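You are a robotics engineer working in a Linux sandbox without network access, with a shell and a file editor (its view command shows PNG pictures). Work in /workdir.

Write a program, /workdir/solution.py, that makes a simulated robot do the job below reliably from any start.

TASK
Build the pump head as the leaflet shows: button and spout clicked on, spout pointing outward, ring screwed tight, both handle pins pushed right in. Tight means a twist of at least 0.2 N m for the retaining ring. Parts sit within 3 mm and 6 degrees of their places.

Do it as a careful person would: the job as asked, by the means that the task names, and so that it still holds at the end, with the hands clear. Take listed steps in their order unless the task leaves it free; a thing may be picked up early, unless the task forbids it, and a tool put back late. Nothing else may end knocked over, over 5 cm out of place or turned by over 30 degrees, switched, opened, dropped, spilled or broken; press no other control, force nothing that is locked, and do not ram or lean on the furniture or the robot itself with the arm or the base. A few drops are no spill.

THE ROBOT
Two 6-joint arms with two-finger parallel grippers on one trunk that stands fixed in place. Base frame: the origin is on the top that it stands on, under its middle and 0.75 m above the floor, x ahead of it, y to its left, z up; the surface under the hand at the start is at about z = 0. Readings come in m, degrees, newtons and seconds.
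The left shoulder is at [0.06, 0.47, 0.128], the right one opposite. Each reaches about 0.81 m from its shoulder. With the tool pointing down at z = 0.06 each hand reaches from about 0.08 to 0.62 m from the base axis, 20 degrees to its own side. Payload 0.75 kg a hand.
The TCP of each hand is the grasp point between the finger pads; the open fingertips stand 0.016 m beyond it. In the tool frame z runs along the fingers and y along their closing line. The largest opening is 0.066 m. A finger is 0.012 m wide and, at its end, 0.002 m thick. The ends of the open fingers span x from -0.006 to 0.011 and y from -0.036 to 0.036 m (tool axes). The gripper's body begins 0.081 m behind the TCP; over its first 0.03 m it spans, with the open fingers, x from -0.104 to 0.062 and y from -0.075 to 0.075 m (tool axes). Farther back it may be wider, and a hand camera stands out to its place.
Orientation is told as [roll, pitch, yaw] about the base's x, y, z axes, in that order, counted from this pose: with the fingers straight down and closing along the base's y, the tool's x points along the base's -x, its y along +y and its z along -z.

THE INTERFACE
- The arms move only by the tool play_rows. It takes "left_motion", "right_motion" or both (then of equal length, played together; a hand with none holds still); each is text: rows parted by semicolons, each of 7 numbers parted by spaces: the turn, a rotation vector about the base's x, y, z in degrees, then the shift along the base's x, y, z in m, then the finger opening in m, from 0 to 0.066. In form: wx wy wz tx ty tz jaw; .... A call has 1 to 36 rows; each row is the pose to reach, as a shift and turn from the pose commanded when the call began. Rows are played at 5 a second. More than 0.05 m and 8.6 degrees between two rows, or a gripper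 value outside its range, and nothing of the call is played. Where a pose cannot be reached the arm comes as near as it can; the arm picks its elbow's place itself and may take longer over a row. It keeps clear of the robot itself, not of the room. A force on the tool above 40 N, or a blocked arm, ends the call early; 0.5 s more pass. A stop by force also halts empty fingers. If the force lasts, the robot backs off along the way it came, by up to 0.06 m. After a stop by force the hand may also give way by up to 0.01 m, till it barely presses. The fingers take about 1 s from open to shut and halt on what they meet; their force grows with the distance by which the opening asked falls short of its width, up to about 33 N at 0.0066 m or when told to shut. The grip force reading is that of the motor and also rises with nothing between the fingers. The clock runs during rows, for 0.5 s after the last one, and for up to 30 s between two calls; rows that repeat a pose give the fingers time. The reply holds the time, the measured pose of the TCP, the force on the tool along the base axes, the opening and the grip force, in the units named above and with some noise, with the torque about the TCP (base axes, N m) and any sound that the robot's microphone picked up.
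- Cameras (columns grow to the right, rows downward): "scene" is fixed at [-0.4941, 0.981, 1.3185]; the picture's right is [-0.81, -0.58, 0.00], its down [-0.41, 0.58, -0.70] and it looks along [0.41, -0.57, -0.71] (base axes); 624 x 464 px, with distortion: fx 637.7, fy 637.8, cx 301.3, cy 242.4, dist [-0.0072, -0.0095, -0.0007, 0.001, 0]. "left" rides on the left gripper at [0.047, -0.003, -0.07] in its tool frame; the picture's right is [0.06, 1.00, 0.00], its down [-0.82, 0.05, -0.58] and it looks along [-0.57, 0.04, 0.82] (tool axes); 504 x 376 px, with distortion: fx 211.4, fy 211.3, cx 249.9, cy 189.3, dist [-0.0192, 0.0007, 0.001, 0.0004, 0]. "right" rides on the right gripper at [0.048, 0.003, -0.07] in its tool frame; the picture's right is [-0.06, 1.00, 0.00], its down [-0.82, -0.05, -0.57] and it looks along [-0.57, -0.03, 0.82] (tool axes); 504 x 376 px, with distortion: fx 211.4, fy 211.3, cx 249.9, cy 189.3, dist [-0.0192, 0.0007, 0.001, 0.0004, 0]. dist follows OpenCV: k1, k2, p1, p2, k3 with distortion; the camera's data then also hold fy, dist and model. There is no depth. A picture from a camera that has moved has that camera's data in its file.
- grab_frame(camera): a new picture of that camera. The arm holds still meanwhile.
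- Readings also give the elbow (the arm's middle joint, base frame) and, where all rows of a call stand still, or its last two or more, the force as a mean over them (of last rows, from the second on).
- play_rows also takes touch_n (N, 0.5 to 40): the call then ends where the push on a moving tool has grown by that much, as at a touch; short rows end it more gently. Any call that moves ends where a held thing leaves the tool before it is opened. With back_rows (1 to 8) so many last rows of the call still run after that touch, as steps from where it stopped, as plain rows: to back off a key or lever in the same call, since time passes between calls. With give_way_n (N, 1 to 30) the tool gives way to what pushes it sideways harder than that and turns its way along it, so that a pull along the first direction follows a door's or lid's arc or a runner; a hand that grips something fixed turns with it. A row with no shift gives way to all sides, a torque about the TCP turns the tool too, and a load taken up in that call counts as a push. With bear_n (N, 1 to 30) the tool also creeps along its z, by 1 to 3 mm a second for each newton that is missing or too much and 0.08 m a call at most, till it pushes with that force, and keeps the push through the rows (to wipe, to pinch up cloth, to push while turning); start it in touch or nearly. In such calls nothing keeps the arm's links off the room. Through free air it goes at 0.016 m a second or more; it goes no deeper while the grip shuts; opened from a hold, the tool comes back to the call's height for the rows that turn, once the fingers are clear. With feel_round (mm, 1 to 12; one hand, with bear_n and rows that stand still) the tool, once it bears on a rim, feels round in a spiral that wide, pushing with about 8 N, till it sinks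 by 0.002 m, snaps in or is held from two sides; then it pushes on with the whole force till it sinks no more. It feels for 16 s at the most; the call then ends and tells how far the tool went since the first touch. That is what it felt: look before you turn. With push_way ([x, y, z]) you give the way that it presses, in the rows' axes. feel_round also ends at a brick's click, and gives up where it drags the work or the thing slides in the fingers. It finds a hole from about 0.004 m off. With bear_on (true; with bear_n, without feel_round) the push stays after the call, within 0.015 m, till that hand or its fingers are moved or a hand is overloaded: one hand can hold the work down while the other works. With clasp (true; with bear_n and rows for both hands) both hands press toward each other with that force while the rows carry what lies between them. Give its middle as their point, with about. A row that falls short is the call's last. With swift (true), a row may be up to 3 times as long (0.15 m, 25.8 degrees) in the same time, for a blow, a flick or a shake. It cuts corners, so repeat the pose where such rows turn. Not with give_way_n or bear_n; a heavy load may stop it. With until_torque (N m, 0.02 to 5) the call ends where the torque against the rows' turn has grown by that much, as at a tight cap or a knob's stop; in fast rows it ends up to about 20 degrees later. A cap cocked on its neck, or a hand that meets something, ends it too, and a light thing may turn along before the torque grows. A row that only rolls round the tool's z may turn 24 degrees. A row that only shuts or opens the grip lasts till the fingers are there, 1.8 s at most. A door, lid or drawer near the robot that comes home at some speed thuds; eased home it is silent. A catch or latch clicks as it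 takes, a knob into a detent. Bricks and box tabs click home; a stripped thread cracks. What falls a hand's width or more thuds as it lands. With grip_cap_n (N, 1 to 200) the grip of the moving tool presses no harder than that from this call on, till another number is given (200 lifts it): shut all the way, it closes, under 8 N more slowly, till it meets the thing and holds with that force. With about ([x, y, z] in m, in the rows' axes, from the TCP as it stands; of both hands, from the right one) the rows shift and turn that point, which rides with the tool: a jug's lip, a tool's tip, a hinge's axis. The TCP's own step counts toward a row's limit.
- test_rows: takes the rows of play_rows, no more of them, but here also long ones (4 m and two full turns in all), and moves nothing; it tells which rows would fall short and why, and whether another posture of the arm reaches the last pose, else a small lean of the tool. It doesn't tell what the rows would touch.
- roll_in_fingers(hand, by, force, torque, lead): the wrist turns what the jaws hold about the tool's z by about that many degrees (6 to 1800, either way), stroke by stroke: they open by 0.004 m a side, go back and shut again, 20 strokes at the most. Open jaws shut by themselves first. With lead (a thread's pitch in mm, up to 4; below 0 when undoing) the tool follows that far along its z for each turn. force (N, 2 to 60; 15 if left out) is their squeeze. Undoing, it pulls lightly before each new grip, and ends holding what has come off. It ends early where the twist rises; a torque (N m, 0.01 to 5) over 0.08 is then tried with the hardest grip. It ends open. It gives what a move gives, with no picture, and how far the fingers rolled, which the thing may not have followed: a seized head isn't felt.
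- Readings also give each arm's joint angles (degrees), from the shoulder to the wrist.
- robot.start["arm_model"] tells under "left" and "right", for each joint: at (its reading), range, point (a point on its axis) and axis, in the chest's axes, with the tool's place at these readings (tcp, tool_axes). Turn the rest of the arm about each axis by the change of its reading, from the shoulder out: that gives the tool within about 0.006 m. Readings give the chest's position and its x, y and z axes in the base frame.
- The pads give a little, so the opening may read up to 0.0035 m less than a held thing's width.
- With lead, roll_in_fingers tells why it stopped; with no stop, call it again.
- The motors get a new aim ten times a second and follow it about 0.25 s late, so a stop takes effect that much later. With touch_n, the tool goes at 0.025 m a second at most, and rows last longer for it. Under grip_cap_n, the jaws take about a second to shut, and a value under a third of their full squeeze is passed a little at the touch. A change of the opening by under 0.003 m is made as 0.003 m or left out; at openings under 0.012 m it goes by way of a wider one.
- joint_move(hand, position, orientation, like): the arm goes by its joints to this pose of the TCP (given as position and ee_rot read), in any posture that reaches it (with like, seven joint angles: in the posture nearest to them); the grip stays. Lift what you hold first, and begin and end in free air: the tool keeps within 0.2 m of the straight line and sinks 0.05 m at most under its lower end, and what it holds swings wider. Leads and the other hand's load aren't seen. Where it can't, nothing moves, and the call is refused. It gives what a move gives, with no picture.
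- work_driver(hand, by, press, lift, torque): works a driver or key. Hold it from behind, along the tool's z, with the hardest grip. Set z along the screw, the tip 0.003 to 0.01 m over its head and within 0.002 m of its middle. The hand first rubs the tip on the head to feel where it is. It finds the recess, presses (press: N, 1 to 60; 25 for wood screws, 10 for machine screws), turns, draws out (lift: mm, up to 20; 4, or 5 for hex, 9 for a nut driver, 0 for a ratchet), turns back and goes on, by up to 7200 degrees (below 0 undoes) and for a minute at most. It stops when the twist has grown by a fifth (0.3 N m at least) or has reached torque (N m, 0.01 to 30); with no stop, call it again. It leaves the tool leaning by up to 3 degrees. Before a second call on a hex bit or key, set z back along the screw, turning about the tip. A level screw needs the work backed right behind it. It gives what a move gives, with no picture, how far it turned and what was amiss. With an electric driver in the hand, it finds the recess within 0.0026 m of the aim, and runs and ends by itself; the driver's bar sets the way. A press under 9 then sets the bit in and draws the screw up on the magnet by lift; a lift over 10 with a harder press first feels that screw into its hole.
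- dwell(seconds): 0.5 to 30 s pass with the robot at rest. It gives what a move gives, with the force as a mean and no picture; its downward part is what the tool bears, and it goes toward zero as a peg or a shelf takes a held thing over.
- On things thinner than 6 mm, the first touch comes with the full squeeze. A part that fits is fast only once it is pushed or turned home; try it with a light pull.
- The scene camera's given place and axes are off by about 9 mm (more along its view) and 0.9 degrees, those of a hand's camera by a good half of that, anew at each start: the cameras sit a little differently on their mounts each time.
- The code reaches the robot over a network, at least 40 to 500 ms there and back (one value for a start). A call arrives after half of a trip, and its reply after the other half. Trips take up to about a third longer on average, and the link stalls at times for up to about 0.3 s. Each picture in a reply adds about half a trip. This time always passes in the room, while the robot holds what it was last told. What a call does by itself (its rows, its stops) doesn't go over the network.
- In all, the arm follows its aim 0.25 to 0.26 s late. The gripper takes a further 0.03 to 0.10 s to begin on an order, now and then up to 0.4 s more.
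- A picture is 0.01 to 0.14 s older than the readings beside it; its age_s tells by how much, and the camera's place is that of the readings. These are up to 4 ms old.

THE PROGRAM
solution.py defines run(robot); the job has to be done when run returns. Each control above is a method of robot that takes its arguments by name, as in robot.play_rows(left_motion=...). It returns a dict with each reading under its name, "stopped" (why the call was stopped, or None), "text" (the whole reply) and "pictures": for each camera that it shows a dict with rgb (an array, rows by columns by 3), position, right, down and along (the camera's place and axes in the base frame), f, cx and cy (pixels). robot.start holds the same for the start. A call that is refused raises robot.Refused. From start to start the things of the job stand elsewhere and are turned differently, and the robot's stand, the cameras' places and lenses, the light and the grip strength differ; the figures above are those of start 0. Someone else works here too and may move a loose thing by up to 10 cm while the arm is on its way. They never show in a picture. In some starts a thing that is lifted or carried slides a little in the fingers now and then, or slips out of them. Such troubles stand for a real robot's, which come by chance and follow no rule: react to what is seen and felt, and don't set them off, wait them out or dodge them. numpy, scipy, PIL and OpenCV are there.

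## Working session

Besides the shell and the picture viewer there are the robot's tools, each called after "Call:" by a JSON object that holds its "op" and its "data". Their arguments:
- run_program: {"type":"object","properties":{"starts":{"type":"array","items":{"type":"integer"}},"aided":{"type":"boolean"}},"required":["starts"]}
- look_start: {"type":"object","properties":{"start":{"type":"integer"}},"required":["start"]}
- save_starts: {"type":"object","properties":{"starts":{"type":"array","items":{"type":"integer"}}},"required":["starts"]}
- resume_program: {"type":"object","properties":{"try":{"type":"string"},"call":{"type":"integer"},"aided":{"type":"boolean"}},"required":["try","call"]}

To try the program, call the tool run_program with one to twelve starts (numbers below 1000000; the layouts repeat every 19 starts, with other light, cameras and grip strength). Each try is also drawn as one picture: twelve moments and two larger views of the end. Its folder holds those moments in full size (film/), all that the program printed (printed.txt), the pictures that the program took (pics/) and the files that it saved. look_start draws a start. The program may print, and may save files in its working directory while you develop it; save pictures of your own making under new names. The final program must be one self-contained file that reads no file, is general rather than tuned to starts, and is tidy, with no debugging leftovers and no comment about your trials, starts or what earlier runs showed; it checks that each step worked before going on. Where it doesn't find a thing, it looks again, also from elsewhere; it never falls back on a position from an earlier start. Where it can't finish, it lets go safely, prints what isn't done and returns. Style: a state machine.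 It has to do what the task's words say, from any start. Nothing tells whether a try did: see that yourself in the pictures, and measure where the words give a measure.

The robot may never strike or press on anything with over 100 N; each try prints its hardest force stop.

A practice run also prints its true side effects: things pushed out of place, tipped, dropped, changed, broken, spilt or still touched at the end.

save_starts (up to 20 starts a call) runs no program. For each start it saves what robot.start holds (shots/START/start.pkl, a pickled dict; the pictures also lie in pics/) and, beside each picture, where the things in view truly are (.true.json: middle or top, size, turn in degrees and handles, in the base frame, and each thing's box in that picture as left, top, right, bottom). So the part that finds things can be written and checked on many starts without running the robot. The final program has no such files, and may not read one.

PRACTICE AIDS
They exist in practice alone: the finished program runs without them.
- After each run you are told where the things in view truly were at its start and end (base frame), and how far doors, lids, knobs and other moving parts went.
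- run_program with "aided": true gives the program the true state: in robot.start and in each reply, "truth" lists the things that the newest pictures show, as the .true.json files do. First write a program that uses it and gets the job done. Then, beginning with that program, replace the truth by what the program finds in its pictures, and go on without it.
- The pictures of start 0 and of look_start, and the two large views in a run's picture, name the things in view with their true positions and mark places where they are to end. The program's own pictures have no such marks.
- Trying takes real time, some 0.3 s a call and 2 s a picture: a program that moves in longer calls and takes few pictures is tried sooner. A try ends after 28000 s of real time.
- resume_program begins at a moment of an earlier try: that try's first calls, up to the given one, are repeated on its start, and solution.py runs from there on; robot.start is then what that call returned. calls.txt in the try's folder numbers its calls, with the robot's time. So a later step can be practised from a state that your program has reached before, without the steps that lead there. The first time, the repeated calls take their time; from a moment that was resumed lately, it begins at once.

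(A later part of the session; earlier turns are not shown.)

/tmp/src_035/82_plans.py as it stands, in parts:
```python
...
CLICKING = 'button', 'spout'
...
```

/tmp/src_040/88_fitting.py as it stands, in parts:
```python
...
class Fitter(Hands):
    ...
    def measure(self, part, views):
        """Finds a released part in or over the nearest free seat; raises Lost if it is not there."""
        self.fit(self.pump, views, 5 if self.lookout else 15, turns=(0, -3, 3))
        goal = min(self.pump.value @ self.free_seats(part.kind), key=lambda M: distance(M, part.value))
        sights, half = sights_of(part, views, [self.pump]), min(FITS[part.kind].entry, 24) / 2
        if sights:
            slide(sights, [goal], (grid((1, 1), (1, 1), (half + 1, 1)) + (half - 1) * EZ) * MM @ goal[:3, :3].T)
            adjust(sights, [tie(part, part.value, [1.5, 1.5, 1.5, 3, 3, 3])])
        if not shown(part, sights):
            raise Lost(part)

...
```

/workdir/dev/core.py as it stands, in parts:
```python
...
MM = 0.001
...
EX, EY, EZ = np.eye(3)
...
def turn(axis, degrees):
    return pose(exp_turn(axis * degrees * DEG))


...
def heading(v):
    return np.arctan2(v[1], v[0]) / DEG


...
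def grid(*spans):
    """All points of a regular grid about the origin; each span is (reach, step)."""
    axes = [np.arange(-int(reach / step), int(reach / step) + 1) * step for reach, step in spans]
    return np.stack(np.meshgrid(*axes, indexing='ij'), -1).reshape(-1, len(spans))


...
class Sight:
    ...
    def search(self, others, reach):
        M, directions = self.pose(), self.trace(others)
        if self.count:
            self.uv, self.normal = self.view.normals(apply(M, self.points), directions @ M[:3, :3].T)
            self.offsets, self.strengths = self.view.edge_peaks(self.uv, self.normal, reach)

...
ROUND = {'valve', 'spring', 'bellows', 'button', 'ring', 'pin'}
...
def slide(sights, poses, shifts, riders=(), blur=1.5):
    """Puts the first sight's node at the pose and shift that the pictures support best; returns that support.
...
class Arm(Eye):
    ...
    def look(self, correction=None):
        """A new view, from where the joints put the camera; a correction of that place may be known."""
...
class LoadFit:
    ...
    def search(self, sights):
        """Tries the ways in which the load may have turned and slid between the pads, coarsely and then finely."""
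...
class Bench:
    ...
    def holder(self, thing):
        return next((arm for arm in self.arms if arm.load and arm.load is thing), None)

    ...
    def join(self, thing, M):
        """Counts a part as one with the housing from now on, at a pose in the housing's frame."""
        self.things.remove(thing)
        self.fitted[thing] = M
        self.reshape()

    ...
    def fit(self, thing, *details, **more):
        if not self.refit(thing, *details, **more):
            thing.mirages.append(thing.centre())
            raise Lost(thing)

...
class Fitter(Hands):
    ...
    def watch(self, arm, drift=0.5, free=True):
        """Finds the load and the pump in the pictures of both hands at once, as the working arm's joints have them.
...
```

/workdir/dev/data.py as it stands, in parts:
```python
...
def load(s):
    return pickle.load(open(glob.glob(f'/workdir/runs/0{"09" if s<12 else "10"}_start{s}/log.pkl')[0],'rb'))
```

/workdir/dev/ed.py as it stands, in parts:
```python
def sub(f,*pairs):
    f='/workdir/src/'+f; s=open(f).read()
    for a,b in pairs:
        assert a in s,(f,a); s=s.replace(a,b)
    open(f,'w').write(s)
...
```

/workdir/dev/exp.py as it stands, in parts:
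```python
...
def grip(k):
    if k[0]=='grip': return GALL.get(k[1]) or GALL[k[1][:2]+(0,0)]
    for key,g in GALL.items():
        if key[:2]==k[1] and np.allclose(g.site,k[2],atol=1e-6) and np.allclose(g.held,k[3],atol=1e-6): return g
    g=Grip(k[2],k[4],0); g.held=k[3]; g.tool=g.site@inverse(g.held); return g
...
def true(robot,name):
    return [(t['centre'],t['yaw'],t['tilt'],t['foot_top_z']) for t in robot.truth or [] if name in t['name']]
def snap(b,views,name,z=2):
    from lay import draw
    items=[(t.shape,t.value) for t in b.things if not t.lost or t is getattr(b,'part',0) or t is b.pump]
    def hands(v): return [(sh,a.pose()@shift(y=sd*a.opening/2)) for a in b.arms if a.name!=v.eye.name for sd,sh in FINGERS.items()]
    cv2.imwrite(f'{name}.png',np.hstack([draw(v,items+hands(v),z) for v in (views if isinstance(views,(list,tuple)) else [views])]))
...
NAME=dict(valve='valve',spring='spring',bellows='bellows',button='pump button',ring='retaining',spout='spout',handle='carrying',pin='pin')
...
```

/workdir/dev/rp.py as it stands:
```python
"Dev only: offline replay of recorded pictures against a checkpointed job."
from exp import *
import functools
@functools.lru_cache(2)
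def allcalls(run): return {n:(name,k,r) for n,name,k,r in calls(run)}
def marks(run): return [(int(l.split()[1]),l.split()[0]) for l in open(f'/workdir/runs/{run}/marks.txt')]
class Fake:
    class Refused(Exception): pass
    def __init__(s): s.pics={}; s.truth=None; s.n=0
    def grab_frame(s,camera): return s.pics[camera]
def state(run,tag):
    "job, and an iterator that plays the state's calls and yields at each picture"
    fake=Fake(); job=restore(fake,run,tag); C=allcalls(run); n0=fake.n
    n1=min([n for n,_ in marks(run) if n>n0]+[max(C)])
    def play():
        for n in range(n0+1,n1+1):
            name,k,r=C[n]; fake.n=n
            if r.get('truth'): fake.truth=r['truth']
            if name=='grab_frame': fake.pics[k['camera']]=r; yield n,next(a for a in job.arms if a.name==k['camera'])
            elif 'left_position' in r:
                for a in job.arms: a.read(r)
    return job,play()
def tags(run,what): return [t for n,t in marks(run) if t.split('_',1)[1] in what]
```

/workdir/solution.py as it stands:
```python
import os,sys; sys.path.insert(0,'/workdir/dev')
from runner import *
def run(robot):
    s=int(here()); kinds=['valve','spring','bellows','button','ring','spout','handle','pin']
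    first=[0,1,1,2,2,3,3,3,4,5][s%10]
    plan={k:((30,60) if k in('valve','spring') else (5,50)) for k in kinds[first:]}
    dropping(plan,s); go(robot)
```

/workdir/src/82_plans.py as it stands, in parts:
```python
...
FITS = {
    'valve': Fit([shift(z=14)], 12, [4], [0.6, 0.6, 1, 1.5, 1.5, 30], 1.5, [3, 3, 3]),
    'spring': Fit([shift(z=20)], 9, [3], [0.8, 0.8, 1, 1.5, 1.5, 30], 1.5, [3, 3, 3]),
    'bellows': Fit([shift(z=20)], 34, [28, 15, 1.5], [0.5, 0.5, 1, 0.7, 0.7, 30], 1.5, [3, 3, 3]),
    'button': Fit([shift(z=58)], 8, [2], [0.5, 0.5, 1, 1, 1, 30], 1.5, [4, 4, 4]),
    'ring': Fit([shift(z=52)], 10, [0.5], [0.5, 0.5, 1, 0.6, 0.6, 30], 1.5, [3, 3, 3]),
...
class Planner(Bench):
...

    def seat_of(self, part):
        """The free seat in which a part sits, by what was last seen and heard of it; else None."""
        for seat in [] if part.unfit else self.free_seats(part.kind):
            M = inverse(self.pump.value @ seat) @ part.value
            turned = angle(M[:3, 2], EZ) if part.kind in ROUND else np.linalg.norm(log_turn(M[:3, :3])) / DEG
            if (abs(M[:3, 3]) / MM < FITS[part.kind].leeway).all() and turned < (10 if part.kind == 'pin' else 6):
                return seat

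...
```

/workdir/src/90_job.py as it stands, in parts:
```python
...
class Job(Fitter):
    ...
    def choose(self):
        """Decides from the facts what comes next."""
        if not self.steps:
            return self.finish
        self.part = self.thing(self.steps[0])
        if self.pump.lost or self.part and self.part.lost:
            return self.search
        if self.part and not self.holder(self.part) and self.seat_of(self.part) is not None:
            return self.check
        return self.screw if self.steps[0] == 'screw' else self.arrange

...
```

View /workdir/v/a.png

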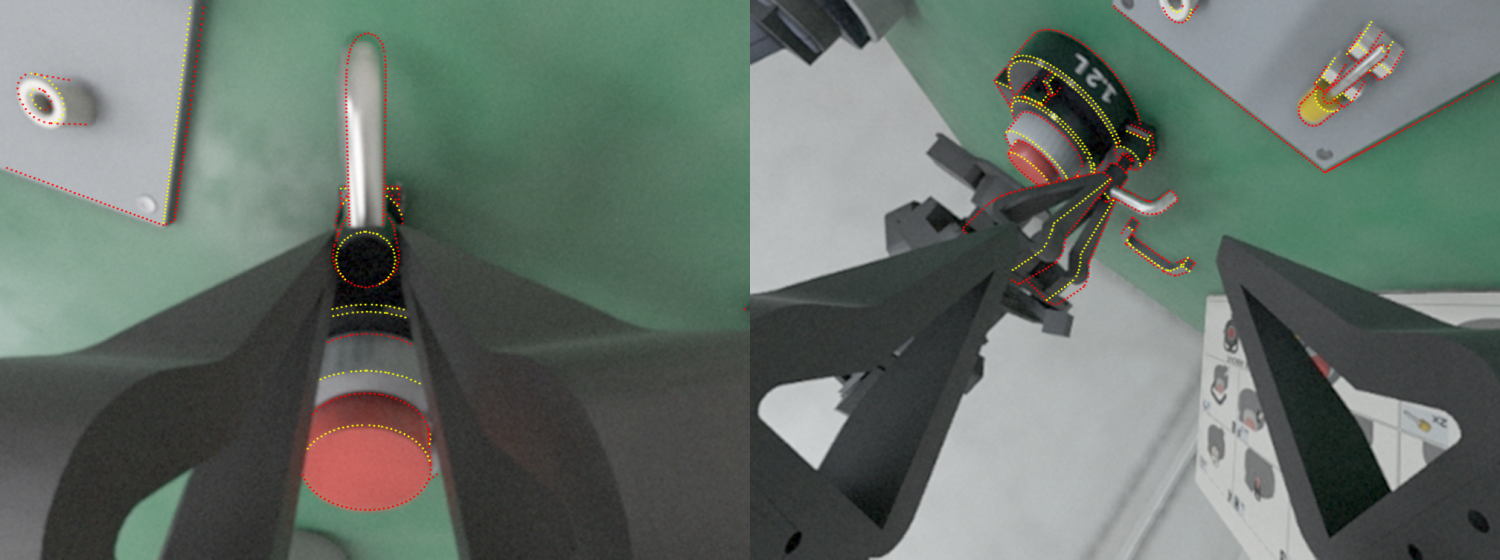

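```bash
cd /workdir/dev; export OMP_NUM_THREADS=1 OPENBLAS_NUM_THREADS=1 PYTHONPATH=.:$PYTHONPATH; python3 - <<'E'
from ed import *
sub('88_fitting.py',("""        self.fit(self.pump, views, 5 if self.lookout else 15, turns=(0, -3, 3))
""","""        self.fit(self.pump, views, *((5, [0]) if self.lookout else (15, (0, -3, 3))))
"""),
("""            slide(sights, [goal], (grid((1, 1), (1, 1), (half + 1, 1)) + (half - 1) * EZ) * MM @ goal[:3, :3].T)
""","""            poses = [goal @ turn(EZ, a) for a in ([0] if part.kind in ROUND else range(-6, 7, 2))]
            slide(sights, poses, (grid((1, 1), (1, 1), (half + 1, 1)) + (half - 1) * EZ) * MM @ goal[:3, :3].T)
"""))
E
(cd ..; python3 build.py); python3 m1.py 037 038 039 040
```

```text
valve 40 yaw err before [0.5 1.1 1.3] after [0.4 1.  1.4] moved [0.3 0.5 0.5] off max [0.7 1.  1.2 1.7 1.3 0.2] least sc 0.46 rel yaw err 
spring 38 yaw err before [0.5 0.9 1.1] after [0.5 0.9 1. ] moved [0.3 0.5 0.8] off max [1.4 1.9 1.9 1.8 2.  0.4] least sc 0.38 rel yaw err 
bellows 32 yaw err before [0.4 0.9 1.3] after [0.5 0.9 1.2] moved [0.2 0.4 0.9] off max [1.  1.6 1.1 2.  2.2 0.3] least sc 0.51 rel yaw err 
button 29 yaw err before [0.4 1.  1.2] after [0.3 1.  1.1] moved [0.3 1.3 1.6] off max [1.  1.6 1.4 2.2 2.1 0.6] least sc 0.40 rel yaw err 
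ring 27 yaw err before [0.3 1.  1.2] after [0.3 1.  1.3] moved [0.4 0.6 1.3] off max [0.6 0.7 1.1 1.7 2.2 0.7] least sc 0.31 rel yaw err 
spout 25 yaw err before [0.7 1.2 4.2] after [0.5 1.  3.3] moved [0.6 1.1 1.3] off max [1.  2.  1.9 1.5 1.8 2.6] least sc 0.32 rel yaw err [0.8 2.4 5.8]
handle 22 yaw err before [0.5 1.  1.7] after [0.4 1.  1.8] moved [1.4 2.6 2.9] off max [1.1 0.5 1.9 1.2 1.  0.7] least sc 0.34 rel yaw err [0.3 0.7 1.2]
pin 44 yaw err before [0.5 1.4 2.7] after [0.6 1.3 2. ] moved [0.3 0.8 1.6] off max [ 1.3  1.5 13.8  1.3  0.6  0.2] least sc 0.29 rel yaw err 
```

```bash
cd /workdir; grep -H "measure.*spout off" runs/03[6789]*/log.txt runs/040*/log.txt | python3 -c "
import sys,re
o=[]
for l in sys.stdin:
    y=[int(x) for x in re.findall(r' y(-?\d+)',l)]
    if len(y)==2: o.append('%s:%d'%(l[5:16].replace('start',''),(y[0]-y[1]+180)%360-180))
print(' '.join(o))"; grep -B16 "measure !! the spout" runs/038_start47/log.txt | cut -c1-180 | grep -v "^== "; cd dev; export OMP_NUM_THREADS=1 OPENBLAS_NUM_THREADS=1 PYTHONPATH=.:$PYTHONPATH; cat > w3.py <<'E'
"replays the watches of one insert with yaws: w3.py RUN TAG [n to draw]"
from rp import *
run,tag=sys.argv[1:3]
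job,it=state(run,tag); arm=job.option.arm; job.lookout=None; last=None; count=0
print(tag,heading(job.pump.value[:3,0]),job.pump.value[:3,3]/MM)
for n,a in it:
    if a is arm.other and last==(n-1,arm):
        if count==0: job.fit(job.pump,[a.look()],25,turns=range(-6,7,2)); print('fit',heading(job.pump.value[:3,0]),job.pump.value[:3,3]/MM)
        vs=job.watch(arm,[6,1.5,0.5][min(count,2)]); count+=1
        print(n,'pump yaw %.1f'%heading(job.pump.value[:3,0]),(job.pump.value[:3,3]/MM).round(1),'load yaw %.1f'%heading(arm.load.value[:3,0]),(gap(arm.held,arm.grip.held)/UNITS).round(1),'look',(gap(job.lookout.value,np.eye(4))[3:]/DEG).round(1),[(y-90,t) for k in ('housing',NAME[job.part.kind]) for _,y,t,_ in true(job.robot,k)])
        if str(n) in sys.argv[3:]:
            snap(job,vs,'/workdir/v/w1'); im=cv2.imread('/workdir/v/w1.png'); cv2.imwrite('/workdir/v/a.png',cv2.resize(im,None,fx=0.8,fy=0.8,interpolation=cv2.INTER_AREA))
    last=n,a
E
grep -B2 733_check ../runs/038_start47/marks.txt
```

```text
037_19:0 037_20:0 037_21:-1 037_22:1 037_23:0 037_25:0 037_26:0 037_27:-1 037_29:0 037_36:-1 038_46:0 038_47:5 038_47:5 038_49:1 039_56:0 039_57:-1 039_58:1 040_61:2 040_61:2 040_62:-2 040_63:1 040_64:2 040_65:1 040_66:1 040_67:0 040_68:1 040_69:1
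    watch 669 [ 0.3  0.6 17.7 -0.  -0.3  0.1] sc [0.51 0.16 0.16 0.53 0.   0.24] true (314 -66 55 y70 t2) | (236 -32 27 y65 t0)
    watch 676 [ 0.  -0.9 13.8 -0.4  0.  -0.5] sc [0.49 0.18 0.16 0.5  0.   0.25] true (313 -66 51 y70 t2) | (236 -32 27 y65 t0)
    watch 679 [ 0.1 -0.9 14.1 -0.3 -0.  -0.5] sc [0.48 0.17 0.16 0.48 0.   0.24] true (314 -66 51 y70 t2) | (236 -32 27 y65 t0)
    watch 682 [ 0.2  0.2 14.3 -0.1 -0.  -0.1] sc [0.49 0.13 0.16 0.51 0.   0.23] true (314 -65 52 y70 t2) | (236 -32 27 y65 t0)
    watch 685 [ 0.5  0.5  9.4  0.2 -0.2 -0.9] sc [0.44 0.15 0.14 0.48 0.   0.23] true (315 -64 47 y70 t1) | (237 -33 27 y67 t0)
    watch 689 [-0.1  0.6 13.9  0.1  0.   0.1] sc [0.46 0.21 0.14 0.5  0.   0.2 ] true (314 -64 51 y72 t1) | (237 -33 27 y67 t0)
    watch 699 [-1.  -0.  13.6  0.2  0.1 -0.2] sc [0.48 0.15 0.17 0.51 0.   0.23] true (314 -64 51 y72 t1) | (237 -33 27 y67 t0)
    watch 704 [-0.1 -0.2 14.1  0.3 -0.1  0. ] sc [0.48 0.16 0.14 0.49 0.   0.24] true (315 -64 52 y72 t1) | (237 -33 27 y67 t0)
    watch 707 [-0.1 -0.1  9.3  0.4 -0.2 -0.3] sc [0.49 0.16 0.15 0.52 0.   0.24] true (315 -64 47 y72 t1) | (237 -33 27 y67 t0)
    watch 714 [-0.5 -0.9 14.2  0.5  0.2 -0.1] sc [0.49 0.19 0.16 0.51 0.   0.23] true (315 -64 51 y72 t1) | (237 -33 27 y67 t0)
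    watch 721 [ 0.2 -0.8 13.5  0.6 -0.   0.6] sc [0.49 0.17 0.14 0.5  0.   0.23] true (315 -65 51 y73 t1) | (237 -33 27 y67 t0)
    watch 724 [ 0.2 -0.9 13.8  0.5  0.   0.3] sc [0.48 0.18 0.14 0.5  0.   0.24] true (315 -65 51 y72 t1) | (237 -33 27 y67 t0)
    watch 727 [-0.1  0.3  6.1 -0.1  0.2  1.5] sc [0.47 0.18 0.14 0.49 0.   0.27] true (314 -67 43 y71 t1) | (237 -34 27 y66 t0)
    press_home True F [2.  3.2 0.6]
    fit housing sc [0.16 0.48] paint 0.83 at [234. -31.  28.] yaw -27 true (237 -35 27 y62 t0)
    measure !! the spout is not where it was spout off [-0.2  1.4  0.  -0.4  1.2  0. ] sc [0.18 0.56] paint 0.67 true (312 -73 37 y67 t0) | (237 -35 27 y62 t0)
652_fetch 652
652_insert 652
733_check 733
```

```bash
cd /workdir/dev; export OMP_NUM_THREADS=1 OPENBLAS_NUM_THREADS=1 PYTHONPATH=.:$PYTHONPATH; python3 w3.py 038_start47 652_insert 676 | head -6 | cut -c1-200; grep -A5 "== 652 .* insert" ../runs/038_start47/log.txt | cut -c1-170
```

```text
652_insert -25.148590674422966 [237.6  -29.45  -0.44]
fit -24.883699377388755 [234.49 -31.24   0.14]
666 pump yaw -24.1 [232.3 -28.7 -10.6] load yaw -24.4 [-0.1  0.   0.2 -0.   0.4  0.1] look [-0.   0.2  0.2] [(-25.0, 0), (-20.0, 2)]
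669 pump yaw -24.2 [232.8 -28.5 -10.7] load yaw -24.1 [0.1 0.  0.4 0.  0.6 0. ] look [-0.   0.1  0.2] [(-25.0, 0), (-20.0, 2)]
676 pump yaw -23.6 [232.7 -28.3 -10.6] load yaw -24.2 [ 0.2  0.   0.3  0.   0.6 -0.1] look [0.  0.2 0.2] [(-25.0, 0), (-20.0, 2)]
679 pump yaw -23.2 [232.8 -28.2 -10.6] load yaw -23.7 [ 0.1  0.   0.6 -0.   0.5 -0.3] look [0.  0.2 0.2] [(-25.0, 0), (-20.0, 2)]
== 652 t None insert ['spout']
    fit housing sc [0.5] paint 0.78 at [235. -32.  38.] yaw -24 true (236 -32 27 y65 t0)
    fit housing sc [0.5] paint 0.75 at [235. -32.  38.] yaw -24 true (236 -32 27 y65 t0)
    watch 666 [ 4.6  1.2 85.1  0.2 -0.1 -0.2] sc [0.54 0.28 0.15 0.49 0.22 0.1 ] true (317 -67 122 y70 t2) | (236 -32 27 y65 t0)
    watch 669 [ 0.3  0.6 17.7 -0.  -0.3  0.1] sc [0.51 0.16 0.16 0.53 0.   0.24] true (314 -66 55 y70 t2) | (236 -32 27 y65 t0)
    watch 676 [ 0.  -0.9 13.8 -0.4  0.  -0.5] sc [0.49 0.18 0.16 0.5  0.   0.25] true (313 -66 51 y70 t2) | (236 -32 27 y65 t0)
```

View /workdir/v/a.png

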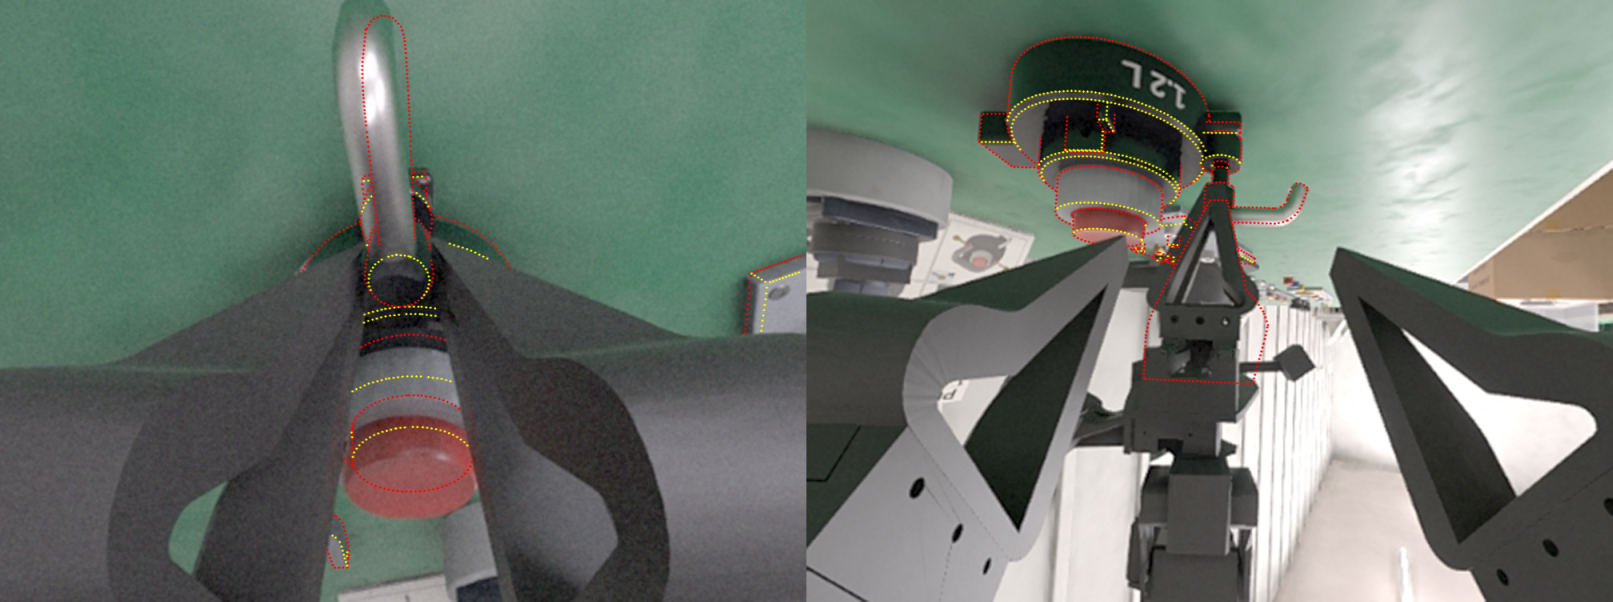

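```bash
cd /workdir; python3 - <<'E'
import re,glob,collections,numpy as np
D=collections.defaultdict(list)
for f in sorted(glob.glob('runs/03[789]_*/log.txt')+glob.glob('runs/040_*/log.txt')):
    k=None
    for l in open(f):
        if l.startswith('=='): k=l.split()[-1].strip("[]'"); i=0
        m=re.match(r' +watch (\d+) \[(.*?)\] sc \[(.*?)\]',l)
        if m:
            s=[float(x) for x in m[3].split()]; i+=1
            if i<=3: D[k].append((s[2],s[3],s[1],f[5:16],m[1],i))
for k,v in D.items():
    a=np.array([x[:3] for x in v]); print(k,len(v),'own',np.percentile(a[:,0],[0,2,10,50]).round(2),'far',np.percentile(a[:,1],[0,2,10,50]).round(2),'pump own',np.percentile(a[:,2],[0,2,10,50]).round(2),[(x[3][:3]+x[3][-2:],x[4],x[0]) for x in v if x[0]<0.27][:8])
E
grep -h "take .* held \[" runs/037*/log.txt runs/039*/log.txt runs/040*/log.txt | python3 -c "
import sys,re,numpy as np
A=np.array([[float(x) for x in re.search(r'held \[(.*)\]',l)[1].split()] for l in sys.stdin]); print(len(A)); print(np.percentile(abs(A),[50,95,99,100],0))"
```

```text
valve 120 own [0.39 0.41 0.47 0.61] far [0.36 0.38 0.43 0.53] pump own [0.3  0.32 0.36 0.42] []
spring 114 own [0.37 0.39 0.44 0.51] far [0.21 0.26 0.36 0.54] pump own [0.26 0.35 0.37 0.42] []
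bellows 97 own [0.55 0.57 0.62 0.69] far [0.39 0.42 0.48 0.67] pump own [0.32 0.34 0.38 0.45] []
button 87 own [0.37 0.38 0.44 0.54] far [0.38 0.4  0.44 0.51] pump own [0.25 0.27 0.36 0.45] []
ring 81 own [0.39 0.41 0.45 0.55] far [0.32 0.39 0.44 0.55] pump own [0.34 0.37 0.39 0.46] []
spout 75 own [0.15 0.16 0.26 0.37] far [0.31 0.34 0.41 0.49] pump own [0.16 0.23 0.32 0.42] [('03847', '666', 0.15), ('03847', '669', 0.16), ('03847', '676', 0.16), ('03849', '403', 0.24), ('03849', '407', 0.21), ('04065', '570', 0.26), ('04065', '574', 0.26), ('04068', '544', 0.24)]
handle 66 own [0.34 0.34 0.41 0.5 ] far [0.35 0.4  0.44 0.5 ] pump own [0.27 0.28 0.34 0.39] []
pin 138 own [0.39 0.41 0.46 0.56] far [0.23 0.3  0.36 0.46] pump own [0.39 0.4  0.42 0.49] []
457
[[ 0.4    0.     0.5    0.1    0.2    0.1  ]
 [ 1.3    0.1    1.5    0.6    2.32   1.34 ]
 [ 1.944  0.1    3.544  3.644  5.244  2.944]
 [ 5.1    0.2    4.5   10.1   24.7    6.9  ]]
```

```bash
cd /workdir/dev; export OMP_NUM_THREADS=1 OPENBLAS_NUM_THREADS=1 PYTHONPATH=.:$PYTHONPATH; python3 - <<'E'
from ed import *
sub('82_plans.py',('''    def seat_of(self, part):
        """The free seat in which a part sits, by what was last seen and heard of it; else None."""
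''','''    def seat_of(self, part, slack=1):
        """The free seat in which a part sits, by what was last seen and heard of it; else None."""
'''),
("""            if (abs(M[:3, 3]) / MM < FITS[part.kind].leeway).all() and turned < (10 if part.kind == 'pin' else 6):
""","""            if max(*abs(M[:3, 3]) / MM / FITS[part.kind].leeway, turned / (10 if part.kind == 'pin' else 6)) < slack:
"""))
sub('90_job.py',("""        if self.part and not self.holder(self.part) and self.seat_of(self.part) is not None:
            return self.check
""","""        if self.part and not self.holder(self.part):
            slack = 3 if self.part.kind in CLICKING else 1   # what has clicked home must not be pulled at
            if self.seat_of(self.part, slack) is not None:
                return self.check
"""))
E
cd ..; python3 build.py; python3 dev/lint.py; grep -H -B3 "arrange: the housing\|insert: the housing" runs/03[789]*/log.txt runs/040*/log.txt | grep -v "== " | cut -c6-175; echo; grep -h "take .* housing w" runs/037*/log.txt runs/039*/log.txt runs/040*/log.txt | awk '{print $5}' | sort -n | tr '\n' ' '
```

```text
self attrs never set: set()
set but never read: set()
long lines: [] 2452
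037_start27/log.txt-    fit !! the housing is not where it was housing sc [0.06] paint 0.16 at [177. -14.  27.] yaw -165 true (96 -74 27 y-75 t0)
037_start27/log.txt-    take !! the housing is not where it was right housing w 63.0 z [-0.13  0.12 -0.98] held 
037_start27/log.txt:arrange: the housing is not where it was

039_start51/log.txt-    fit housing sc [0.44] paint 0.93 at [  91. -155.   27.] yaw 46 true (83 -153 27 y137 t0)
039_start51/log.txt-    fit !! the housing is not where it was housing sc [0.03 0.44] paint 0.56 at [  91. -155.   27.] yaw 46 true (122 -70 27 y136 t0)
039_start51/log.txt-    take !! the housing is not where it was right housing w 63.0 z [-0.34 -0.01 -0.94] held 
039_start51/log.txt:arrange: the housing is not where it was

040_start64/log.txt-    fit housing sc [0.43] paint 0.83 at [  97. -156.   29.] yaw 21 true (102 -154 27 y111 t0)
040_start64/log.txt-    fit !! the housing is not where it was housing sc [0.02 0.44] paint 0.51 at [  97. -156.   29.] yaw 21 true (135 -84 27 y112 t0)
040_start64/log.txt-    take !! the housing is not where it was right housing w 62.9 z [-0.34  0.05 -0.94] held 
040_start64/log.txt:arrange: the housing is not where it was

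040_start64/log.txt-    fit housing sc [0.45] paint 0.86 at [181.  59.  40.] yaw 59 true (177 43 27 y149 t0)
040_start64/log.txt-    fit housing sc [0.44 0.44] paint 0.83 at [180.  59.  40.] yaw 59 true (177 43 27 y149 t0)
040_start64/log.txt-    take right housing w 57.1 z [-0.17  0.05 -0.98] held [ 0.2  0.   0.4 -0.1 -0.1  0.2]
040_start64/log.txt:arrange: the housing is not where it was

040_start66/log.txt-    fit !! the housing is not where it was housing sc [0.09] paint 0.12 at [270. -21.  38.] yaw -90 true (334 20 27 y-33 t0)
040_start66/log.txt:insert: the housing is not where it was

040_start68/log.txt-    fit housing sc [0.47] paint 0.82 at [276.  88.  38.] yaw 175 true (272 86 27 y-95 t0)
040_start68/log.txt-    fit housing sc [0.4  0.47] paint 0.88 at [275.  88.  38.] yaw 176 true (272 86 27 y-95 t0)
040_start68/log.txt-    take left housing w 59.8 z [-0.02  0.01 -1.  ] held [ 0.1 -0.   0.5  0.1 -0.  -0.1]
040_start68/log.txt:arrange: the housing is not where it was

is is is 53.8 53.8 53.8 53.9 54.0 54.0 54.0 54.0 54.0 54.1 54.1 54.2 54.4 54.4 54.5 54.5 54.5 57.1 59.2 59.4 59.4 59.4 59.4 59.4 59.4 59.4 59.4 59.4 59.5 59.5 59.5 59.5 59.5 59.5 59.5 59.5 59.5 59.5 59.5 59.5 59.5 59.6 59.6 59.6 59.6 59.6 59.6 59.6 59.6 59.7 59.7 59.7 59.7 59.7 59.7 59.7 59.7 59.7 59.7 59.7 59.7 59.7 59.7 59.7 59.8 59.8 59.8 59.8 59.8 59.8 59.8 59.8 59.8 59.8 59.8 59.8 59.8 59.8 59.8 59.8 59.9 59.9 59.9 59.9 60.0 60.0 
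```

```bash
cd /workdir; ls; cat build.py; wc -l src/*
```

```text
build.py
dev
pics
runs
shots
show_all.py
solution.py
src
start0
v
import glob,sys
def text(upto='99'): return '\n\n\n'.join(open(f).read().strip('\n') for f in sorted(glob.glob('/workdir/src/*.py')) if f.split('/')[-1][:2]<=upto)+'\n'
if __name__=='__main__':
    open('/workdir/dev/core.py','w').write(text())
    if 'final' in sys.argv: open('/workdir/solution.py','w').write(text())
    18 src/00_head.py
    82 src/10_poses.py
    97 src/20_mesh.py
    74 src/30_models.py
   168 src/40_views.py
   169 src/50_fit.py
   270 src/55_search.py
    62 src/60_kinematics.py
   111 src/65_eye.py
   241 src/70_arm.py
    84 src/75_grips.py
   293 src/80_bench.py
   235 src/82_plans.py
    96 src/85_hands.py
   193 src/88_fitting.py
   228 src/90_job.py
  2421 total
```

```bash
cd /workdir; python3 build.py final; python3 dev/lint.py; rm -rf /tmp/src_041; cp -r src /tmp/src_041; cat src/00_head.py src/90_job.py; cat dev/sol_dev.py; cat dev/runner.py
```

```text
self attrs never set: set()
set but never read: set()
long lines: [] 2452
"""Builds the pump head with two soft arms, guided by their hand cameras.

Poses are 4 x 4 matrices in the base frame, in metres. Models and offsets are written in millimetres.
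"""
import collections
import functools
import itertools
import re

import cv2
import numpy as np
from scipy.spatial import cKDTree
from scipy.spatial.transform import Rotation

MM = 0.001
DEG = np.pi / 180
EX, EY, EZ = np.eye(3)
UNITS = np.repeat([MM, DEG], 3)
# -------------------------------------------------------------------------------------- the state machine

STEPS = ['valve', 'spring', 'bellows', 'button', 'ring', 'screw', 'spout', 'handle', 'pin', 'pin', 'pinch']
WORDS = {'screw': 'the ring is not tight', 'pinch': 'the pins are not pushed right in'}
LEAD, SCREWED = 3.7, 46.5                                    # the ring's travel in a turn, and its height when tight
JAMMED = 9.5                                                 # mm; a pin so far out has not entered its lug
MOST_TROUBLES = 12                                           # for one step


class Job(Fitter):
    """Each state does one thing, checks it and returns the next state. Any trouble leads to the state recover."""

    def __init__(self, robot):
        super().__init__(robot)
        self.steps = list(STEPS)                             # those that are left
        self.troubles, self.tries = collections.Counter(), collections.Counter()      # by the number of steps left
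        self.option = self.lookout = None

    def advance(self, state):
        try:
            return state()
        except Exception as trouble:                         # also a refused call or a reckoning that fails
            print(f'{state.__name__}: {trouble}')
            return self.recover if self.count(self.troubles) < MOST_TROUBLES else self.finish

    def count(self, counter):
        """Counts one more event for the present step; returns how many there were before."""
        counter[len(self.steps)] += 1
        return counter[len(self.steps)] - 1

    def teams(self):
        """The work for which the pump has to stand well now; with a loose ring on it, it cannot be moved."""
        if not self.part:
            return self.pinch_teams()
        return [[self.fittings(self.part)] + [self.screwings()[::9]] * ('screw' in self.steps)]

    def confirm(self, part, views):
        """Ends a part's step if the views show it in a seat."""
        self.measure(part, views)
        seat = self.seat_of(part)
        if seat is None:
            raise Trouble(f'the {part.kind} is not in its seat')
        self.join(part, seat @ shift(z=max(self.off(part, seat)[2], 0) * (part.kind == 'pin')))
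        self.steps.pop(0)

    def survey(self):
        self.take_stock()
        return self.choose

    def choose(self):
        """Decides from the facts what comes next."""
        if not self.steps:
            return self.finish
        self.part = self.thing(self.steps[0])
        if self.pump.lost or self.part and self.part.lost:
            return self.search
        if self.part and not self.holder(self.part):
            slack = 3 if self.part.kind in CLICKING else 1   # what has clicked home must not be pulled at
            if self.seat_of(self.part, slack) is not None:
                return self.check
        return self.screw if self.steps[0] == 'screw' else self.arrange

    def search(self):
        """Looks for a thing that is not where it was: first near there, then all over the bench."""
        thing, hints = self.pump if self.pump.lost else self.part, []
        if thing is self.part:
            hints = [(0.05, self.pump.value @ seat @ shift(z=out))
                     for seat in self.free_seats(thing.kind) for out in (0, *FITS[thing.kind].stages)]
        thing.searches += 1
        if thing.searches % 3:
            views = self.overlook(thing.last_seen, 3)
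            if thing is self.part:
                self.fit(self.pump, views)
                hints += [(-0.05, M) for M in perches(thing, views, self.standing())]
            self.locate(thing, views, 0.18, hints)
        if thing.lost:
            for arm in self.arms:
                self.park(arm)
            views = [view for arm in self.free_arms() for view in self.sweep(arm)]
            self.locate(thing, views, 0.4 if thing.handled else np.inf, hints)
        if thing.lost:
            raise Trouble(f'the {thing.kind} is nowhere to be seen')
        return self.choose

    def arrange(self):
        """Moves or turns the pump if the next step is hard to do where it stands, or if it bars the way to the part."""
        loose = self.part and not self.holder(self.part)
        if loose and distance(self.part.value, self.pump.value) < 130 and not self.holds(self.part):
            self.part.lost = self.count(self.troubles) < MOST_TROUBLES and self.shift_pump([[]], np.inf)
            if self.part.lost:
                return self.choose
        elif not (loose and self.on_pump(self.part)):
            self.shift_pump(self.teams())
        return self.fetch if self.part else self.pinch

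    def fetch(self):
        """Gets the next part into a hand that can fit it."""
        _, self.option = self.easiest(self.fittings(self.part))
        if not self.option:
            return self.relay
        route = self.option.route
        if not self.holder(self.part):
            self.take(route.arm.other if route.first else route.arm, self.part, route.first or route.grip)
            return self.fetch
        if route.first:
            self.hand_over(self.part, route)
            return self.fetch
        return self.insert

    def relay(self):
        """Lays a part that cannot be fitted from where it is in an easier place."""
        holds = self.holds(self.part)
        if not holds or self.count(self.troubles) >= MOST_TROUBLES:
            self.part.lost = not self.holder(self.part)
            raise Trouble(f'no grip brings the {self.part.kind} to its place')
        arm = holds[0].arm
        if not arm.load:
            self.take(arm, self.part, holds[0].grip)
        self.set_down(arm, self.free_spot(arm))
        self.fit(self.part, [arm.look()])
        return self.choose

    def insert(self):
        """Brings the part over the pump, aims it under the other hand's eye and feeds it to its seat."""
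        arm, seat, kind = self.option.arm, self.option.seat, self.part.kind
        fit, feed = FITS[kind], {'handle': self.hook, 'pin': self.thread}.get(kind, self.feed)
        self.park(arm.other)
        self.travel(arm, self.pump.value @ self.option.above)
        self.post(self.option)
        arm.line(self.tool_at(arm, seat, fit.entry + 8), speed=8)
        arm.way_out, clicks = arm.pose(), arm.clicks
        self.watch(arm, drift=1.5)
        for _ in range(5):
            aimed = seat @ spiral(self.count(self.tries))
            arm.line(self.tool_at(arm, aimed, fit.entry + 3), speed=4)
            self.offer(arm, aimed @ shift(z=fit.entry + 2.5), fit.tolerance)
            if feed(arm, aimed, fit.stages) or arm.clicks > clicks:
                break
        else:
            raise Trouble(f'the {kind} does not go in')
        self.part.unfit = kind in CLICKING and not self.press_home(arm, aimed, clicks)
        if self.part.unfit:
            raise Trouble(f'the {kind} does not click')
        if kind == 'handle':
            arm.line(self.tool_at(arm, shift(HANDLE_GAP + 2.5) @ seat, 0.3), speed=3)
        self.let_go(arm)
        return self.check

    def check(self):
        """Looks whether the released part sits in its seat."""
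        arm = self.lookout and self.option.arm
        views = [arm.look(), arm.other.look(self.lookout)] if arm else self.overlook(self.pump.centre(), 2)
        self.confirm(self.part, views)
        self.lookout = None
        return self.choose

    def screw(self):
        """Turns the ring by one stroke. It is tight once it resists from the start of a stroke."""
        ring, turned = next(t for t in self.fitted if t.kind == 'ring'), self.screw_stroke()
        height = self.fitted[ring][2, 3] / MM - turned * LEAD / 360 if turned > 30 else SCREWED
        self.fitted[ring] = shift(z=max(height, SCREWED))
        self.reshape()
        if turned > 30:
            if self.count(self.tries) >= 5:
                raise Trouble('the ring does not get tight')
            return self.screw
        self.fit(self.pump, self.overlook(self.pump.centre(), 2), 10, None)
        self.steps.pop(0)
        return self.choose

    def pinch(self):
        """Pushes the pins home and looks how deep each of them is."""
        self.pinch_pins(PINCHES if self.count(self.tries) else PINCHES[:-1])
        views = self.overlook(self.pump.centre(), 2)
        for pin in [t for t in self.fitted if t.kind == 'pin']:
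            self.single_out(pin)
            self.steps.insert(0, 'pin')
            self.confirm(pin, views)
        pin, out = max(self.pins_out().items(), key=lambda item: item[1])
        if out > JAMMED and self.tries[len(self.steps)] > 1:
            self.single_out(pin)
            self.steps.insert(0, 'pin')
            pin.unfit = True
        if out > 1.5:
            raise Trouble(f'a pin still stands out by {out:.0f} mm')
        self.steps.pop(0)
        return self.choose

    def recover(self):
        """Takes the hands out of tight places and makes sure of their aims."""
        self.lookout = None
        for arm in self.arms:
            if arm.way_out is not None:
                arm.play(arm.easing())
                if not arm.load:
                    arm.fingers(max(arm.asked, arm.opening + 8))
                arm.leave()
            arm.home(arm.q)
        for arm in self.arms:
            if arm.load and (arm.load is not self.part or arm.load.lost):
                self.unload(arm)
        return self.choose

    def finish(self):
        """Sets down what is held, takes the hands clear and tells what is not done."""
        for arm in self.arms:
            try:
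                if arm.way_out is not None and not arm.load:
                    self.let_go(arm)
                if arm.load:
                    self.unload(arm)
                self.park(arm)
            except Exception as trouble:
                print(f'finish: {trouble}')
        undone = [WORDS.get(step, f'the {step} is not fitted') for step in self.steps]
        print('Not done: ' + '; '.join(undone) if undone else 'The pump head is built.')


def spiral(tries):
    """How far aside a part is aimed: not at all at first, then at places farther and farther round its seat."""
    return shift(*1.3 * np.sqrt(max(tries % 10 - 1, 0)) * turn(EZ, 137.5 * tries)[:2, 0])


def run(robot):
    job = Job(robot)
    state = job.survey
    while state:
        state = job.advance(state)
import os,sys; sys.path.insert(0,'/workdir/dev')
from runner import go
def run(robot): go(robot)
"Dev only: runs the state machine with a checkpoint before each state and a log in log.txt."
from exp import *
import traceback
def tr(robot,name):
    return ' '.join('(%d %d %d y%d t%d)'%(*np.round(np.array(c)/MM),y,t) for c,y,t,_ in true(robot,name))
LAST={}
def instrument(job,log):
    def wrap(name,after):
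        f=getattr(Job,name)
        def g(self,*a,**k):
            try: r=f(self,*a,**k)
            except Trouble as e: log('   ',name,'!!',e,after(self,a,None)); raise
            log('   ',name,after(self,a,r)); return r
        setattr(Job,name,g)
    sh,fi,im=core.shown,core.find,core.improve
    def shown(t,sights):
        LAST['shown']='sc %s paint %.2f'%(np.array([s.score for s in sights if s.weight]),np.mean(paint_marks(sights)+[0])); return sh(t,sights)
    def find(*a):
        r=fi(*a); LAST['find']=r.score if r else -1; return r
    def improve(sights,*a):
        r=im(sights,*a); LAST['scores']=np.array([s.score for s in sights if s.weight]); return r
    core.shown,core.find,core.improve=shown,find,improve
    def pic(b,views,name):
        if PICS[0]: snap(b,views,'p%04d_%s'%(b.robot.n,name),2)
    def fitlog(b,a,r):
        t=a[0]
        if t.lost: snap(b,a[1],'lost%04d_%s'%(b.robot.n,t.kind),2)
        return '%s %s at %s yaw %d true %s'%(t.kind,LAST.pop('shown',''),(t.centre()/MM).round(),heading(t.value[:3,0]),tr(b.robot,NAME.get(t.kind,t.kind)))
    wrap('fit',fitlog)
    def watchlog(b,a,r):
        if r: pic(b,r,'watch')
        return '%d %s sc %s true %s | %s'%(b.robot.n,b.off(a[0].load,b.option.seat).round(1) if a[0].load else '',LAST.get('scores'),tr(b.robot,NAME[b.part.kind]),tr(b.robot,'housing'))
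    wrap('watch',watchlog)
    wrap('take',lambda b,a,r:'%s %s w %.1f z %s held %s'%(a[0].name,a[1].kind,a[0].opening,a[0].pose()[:3,2],(gap(a[0].held,a[2].held)/UNITS).round(1) if a[0].load else ''))
    def mlog(b,a,r):
        t=a[0]; snap(b,a[1],'m%04d_%s'%(b.robot.n,t.kind),2); off=min((b.off(t,s) for s in FITS[t.kind].seats),key=lambda o:np.linalg.norm(o[:3]))
        return '%s off %s %s true %s | %s'%(t.kind,off.round(1),LAST.pop('shown',''),tr(b.robot,NAME[t.kind]),tr(b.robot,'housing'))
    wrap('measure',mlog)
    wrap('locate',lambda b,a,r:'%s lost %s sc %.2f at %s z %s true %s'%(a[0].kind,a[0].lost,LAST['find'],(a[0].centre()/MM).round(),a[0].value[:3,2],tr(b.robot,NAME.get(a[0].kind,a[0].kind))))
    wrap('press_home',lambda b,a,r:'%s'%r)
    wrap('screw_stroke',lambda b,a,r:'%s'%r)
PICS=[0]
def traced(state,log):
    def f():
        try: return state()
        except Trouble: raise
        except Exception: log('CRASH',traceback.format_exc()); print('CRASH'); raise
    f.__name__=state.__name__; return f
def go(robot,run=None,tag=None,until=None,pics=0,before=None):
    robot=Spy(robot); f=open('log.txt','w'); PICS[0]=pics
    def log(*a): print(*a,file=f,flush=True)
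    job=restore(robot,f'{run}_start{here()}',tag) if run else Job(robot); instrument(job,log)
    state=getattr(job,tag.split('_',1)[1]) if run else job.survey
    if before: state=before(job) or state
    real=sys.stdout
    class Tee:
        def write(s,x): real.write(x); f.write(x); f.flush()
        def flush(s): pass
    sys.stdout=Tee()
    try:
        while state:
            name=state.__name__
            if name!='choose': log('==',robot.n,'t',robot.last.get('clock'),name,job.steps[:1]); save(job,f'{robot.n}_{name}')
            if until and until(job,name): break
            state=job.advance(traced(state,log))
    except Exception: log(traceback.format_exc()); print(traceback.format_exc()[-400:])
    sys.stdout=real
def dropping(plan,seed=0):
    "dev hook: lets each listed kind fall once near the pump; plan = {kind: (least, most) mm from the place over its seat}"
    rng=np.random.default_rng(seed); real=Job.insert; plan=dict(plan)
    def insert(self):
        k=self.part.kind
        if k not in plan: return real(self)
        r=rng.uniform(*plan.pop(k)); a=rng.uniform(0,2*np.pi); arm=self.option.arm; self.park(arm.other)
        for _ in range(8):
            M=shift(r*np.cos(a),r*np.sin(a))@self.pump.value@self.option.above; a+=0.8
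            if arm.joints(M) is not None: break
        self.travel(arm,M); t=arm.drop(); arm.fingers(OPEN); print('DROP',k,round(r),file=open('drops.txt','a'))
        raise Lost(t)
    Job.insert=insert
```

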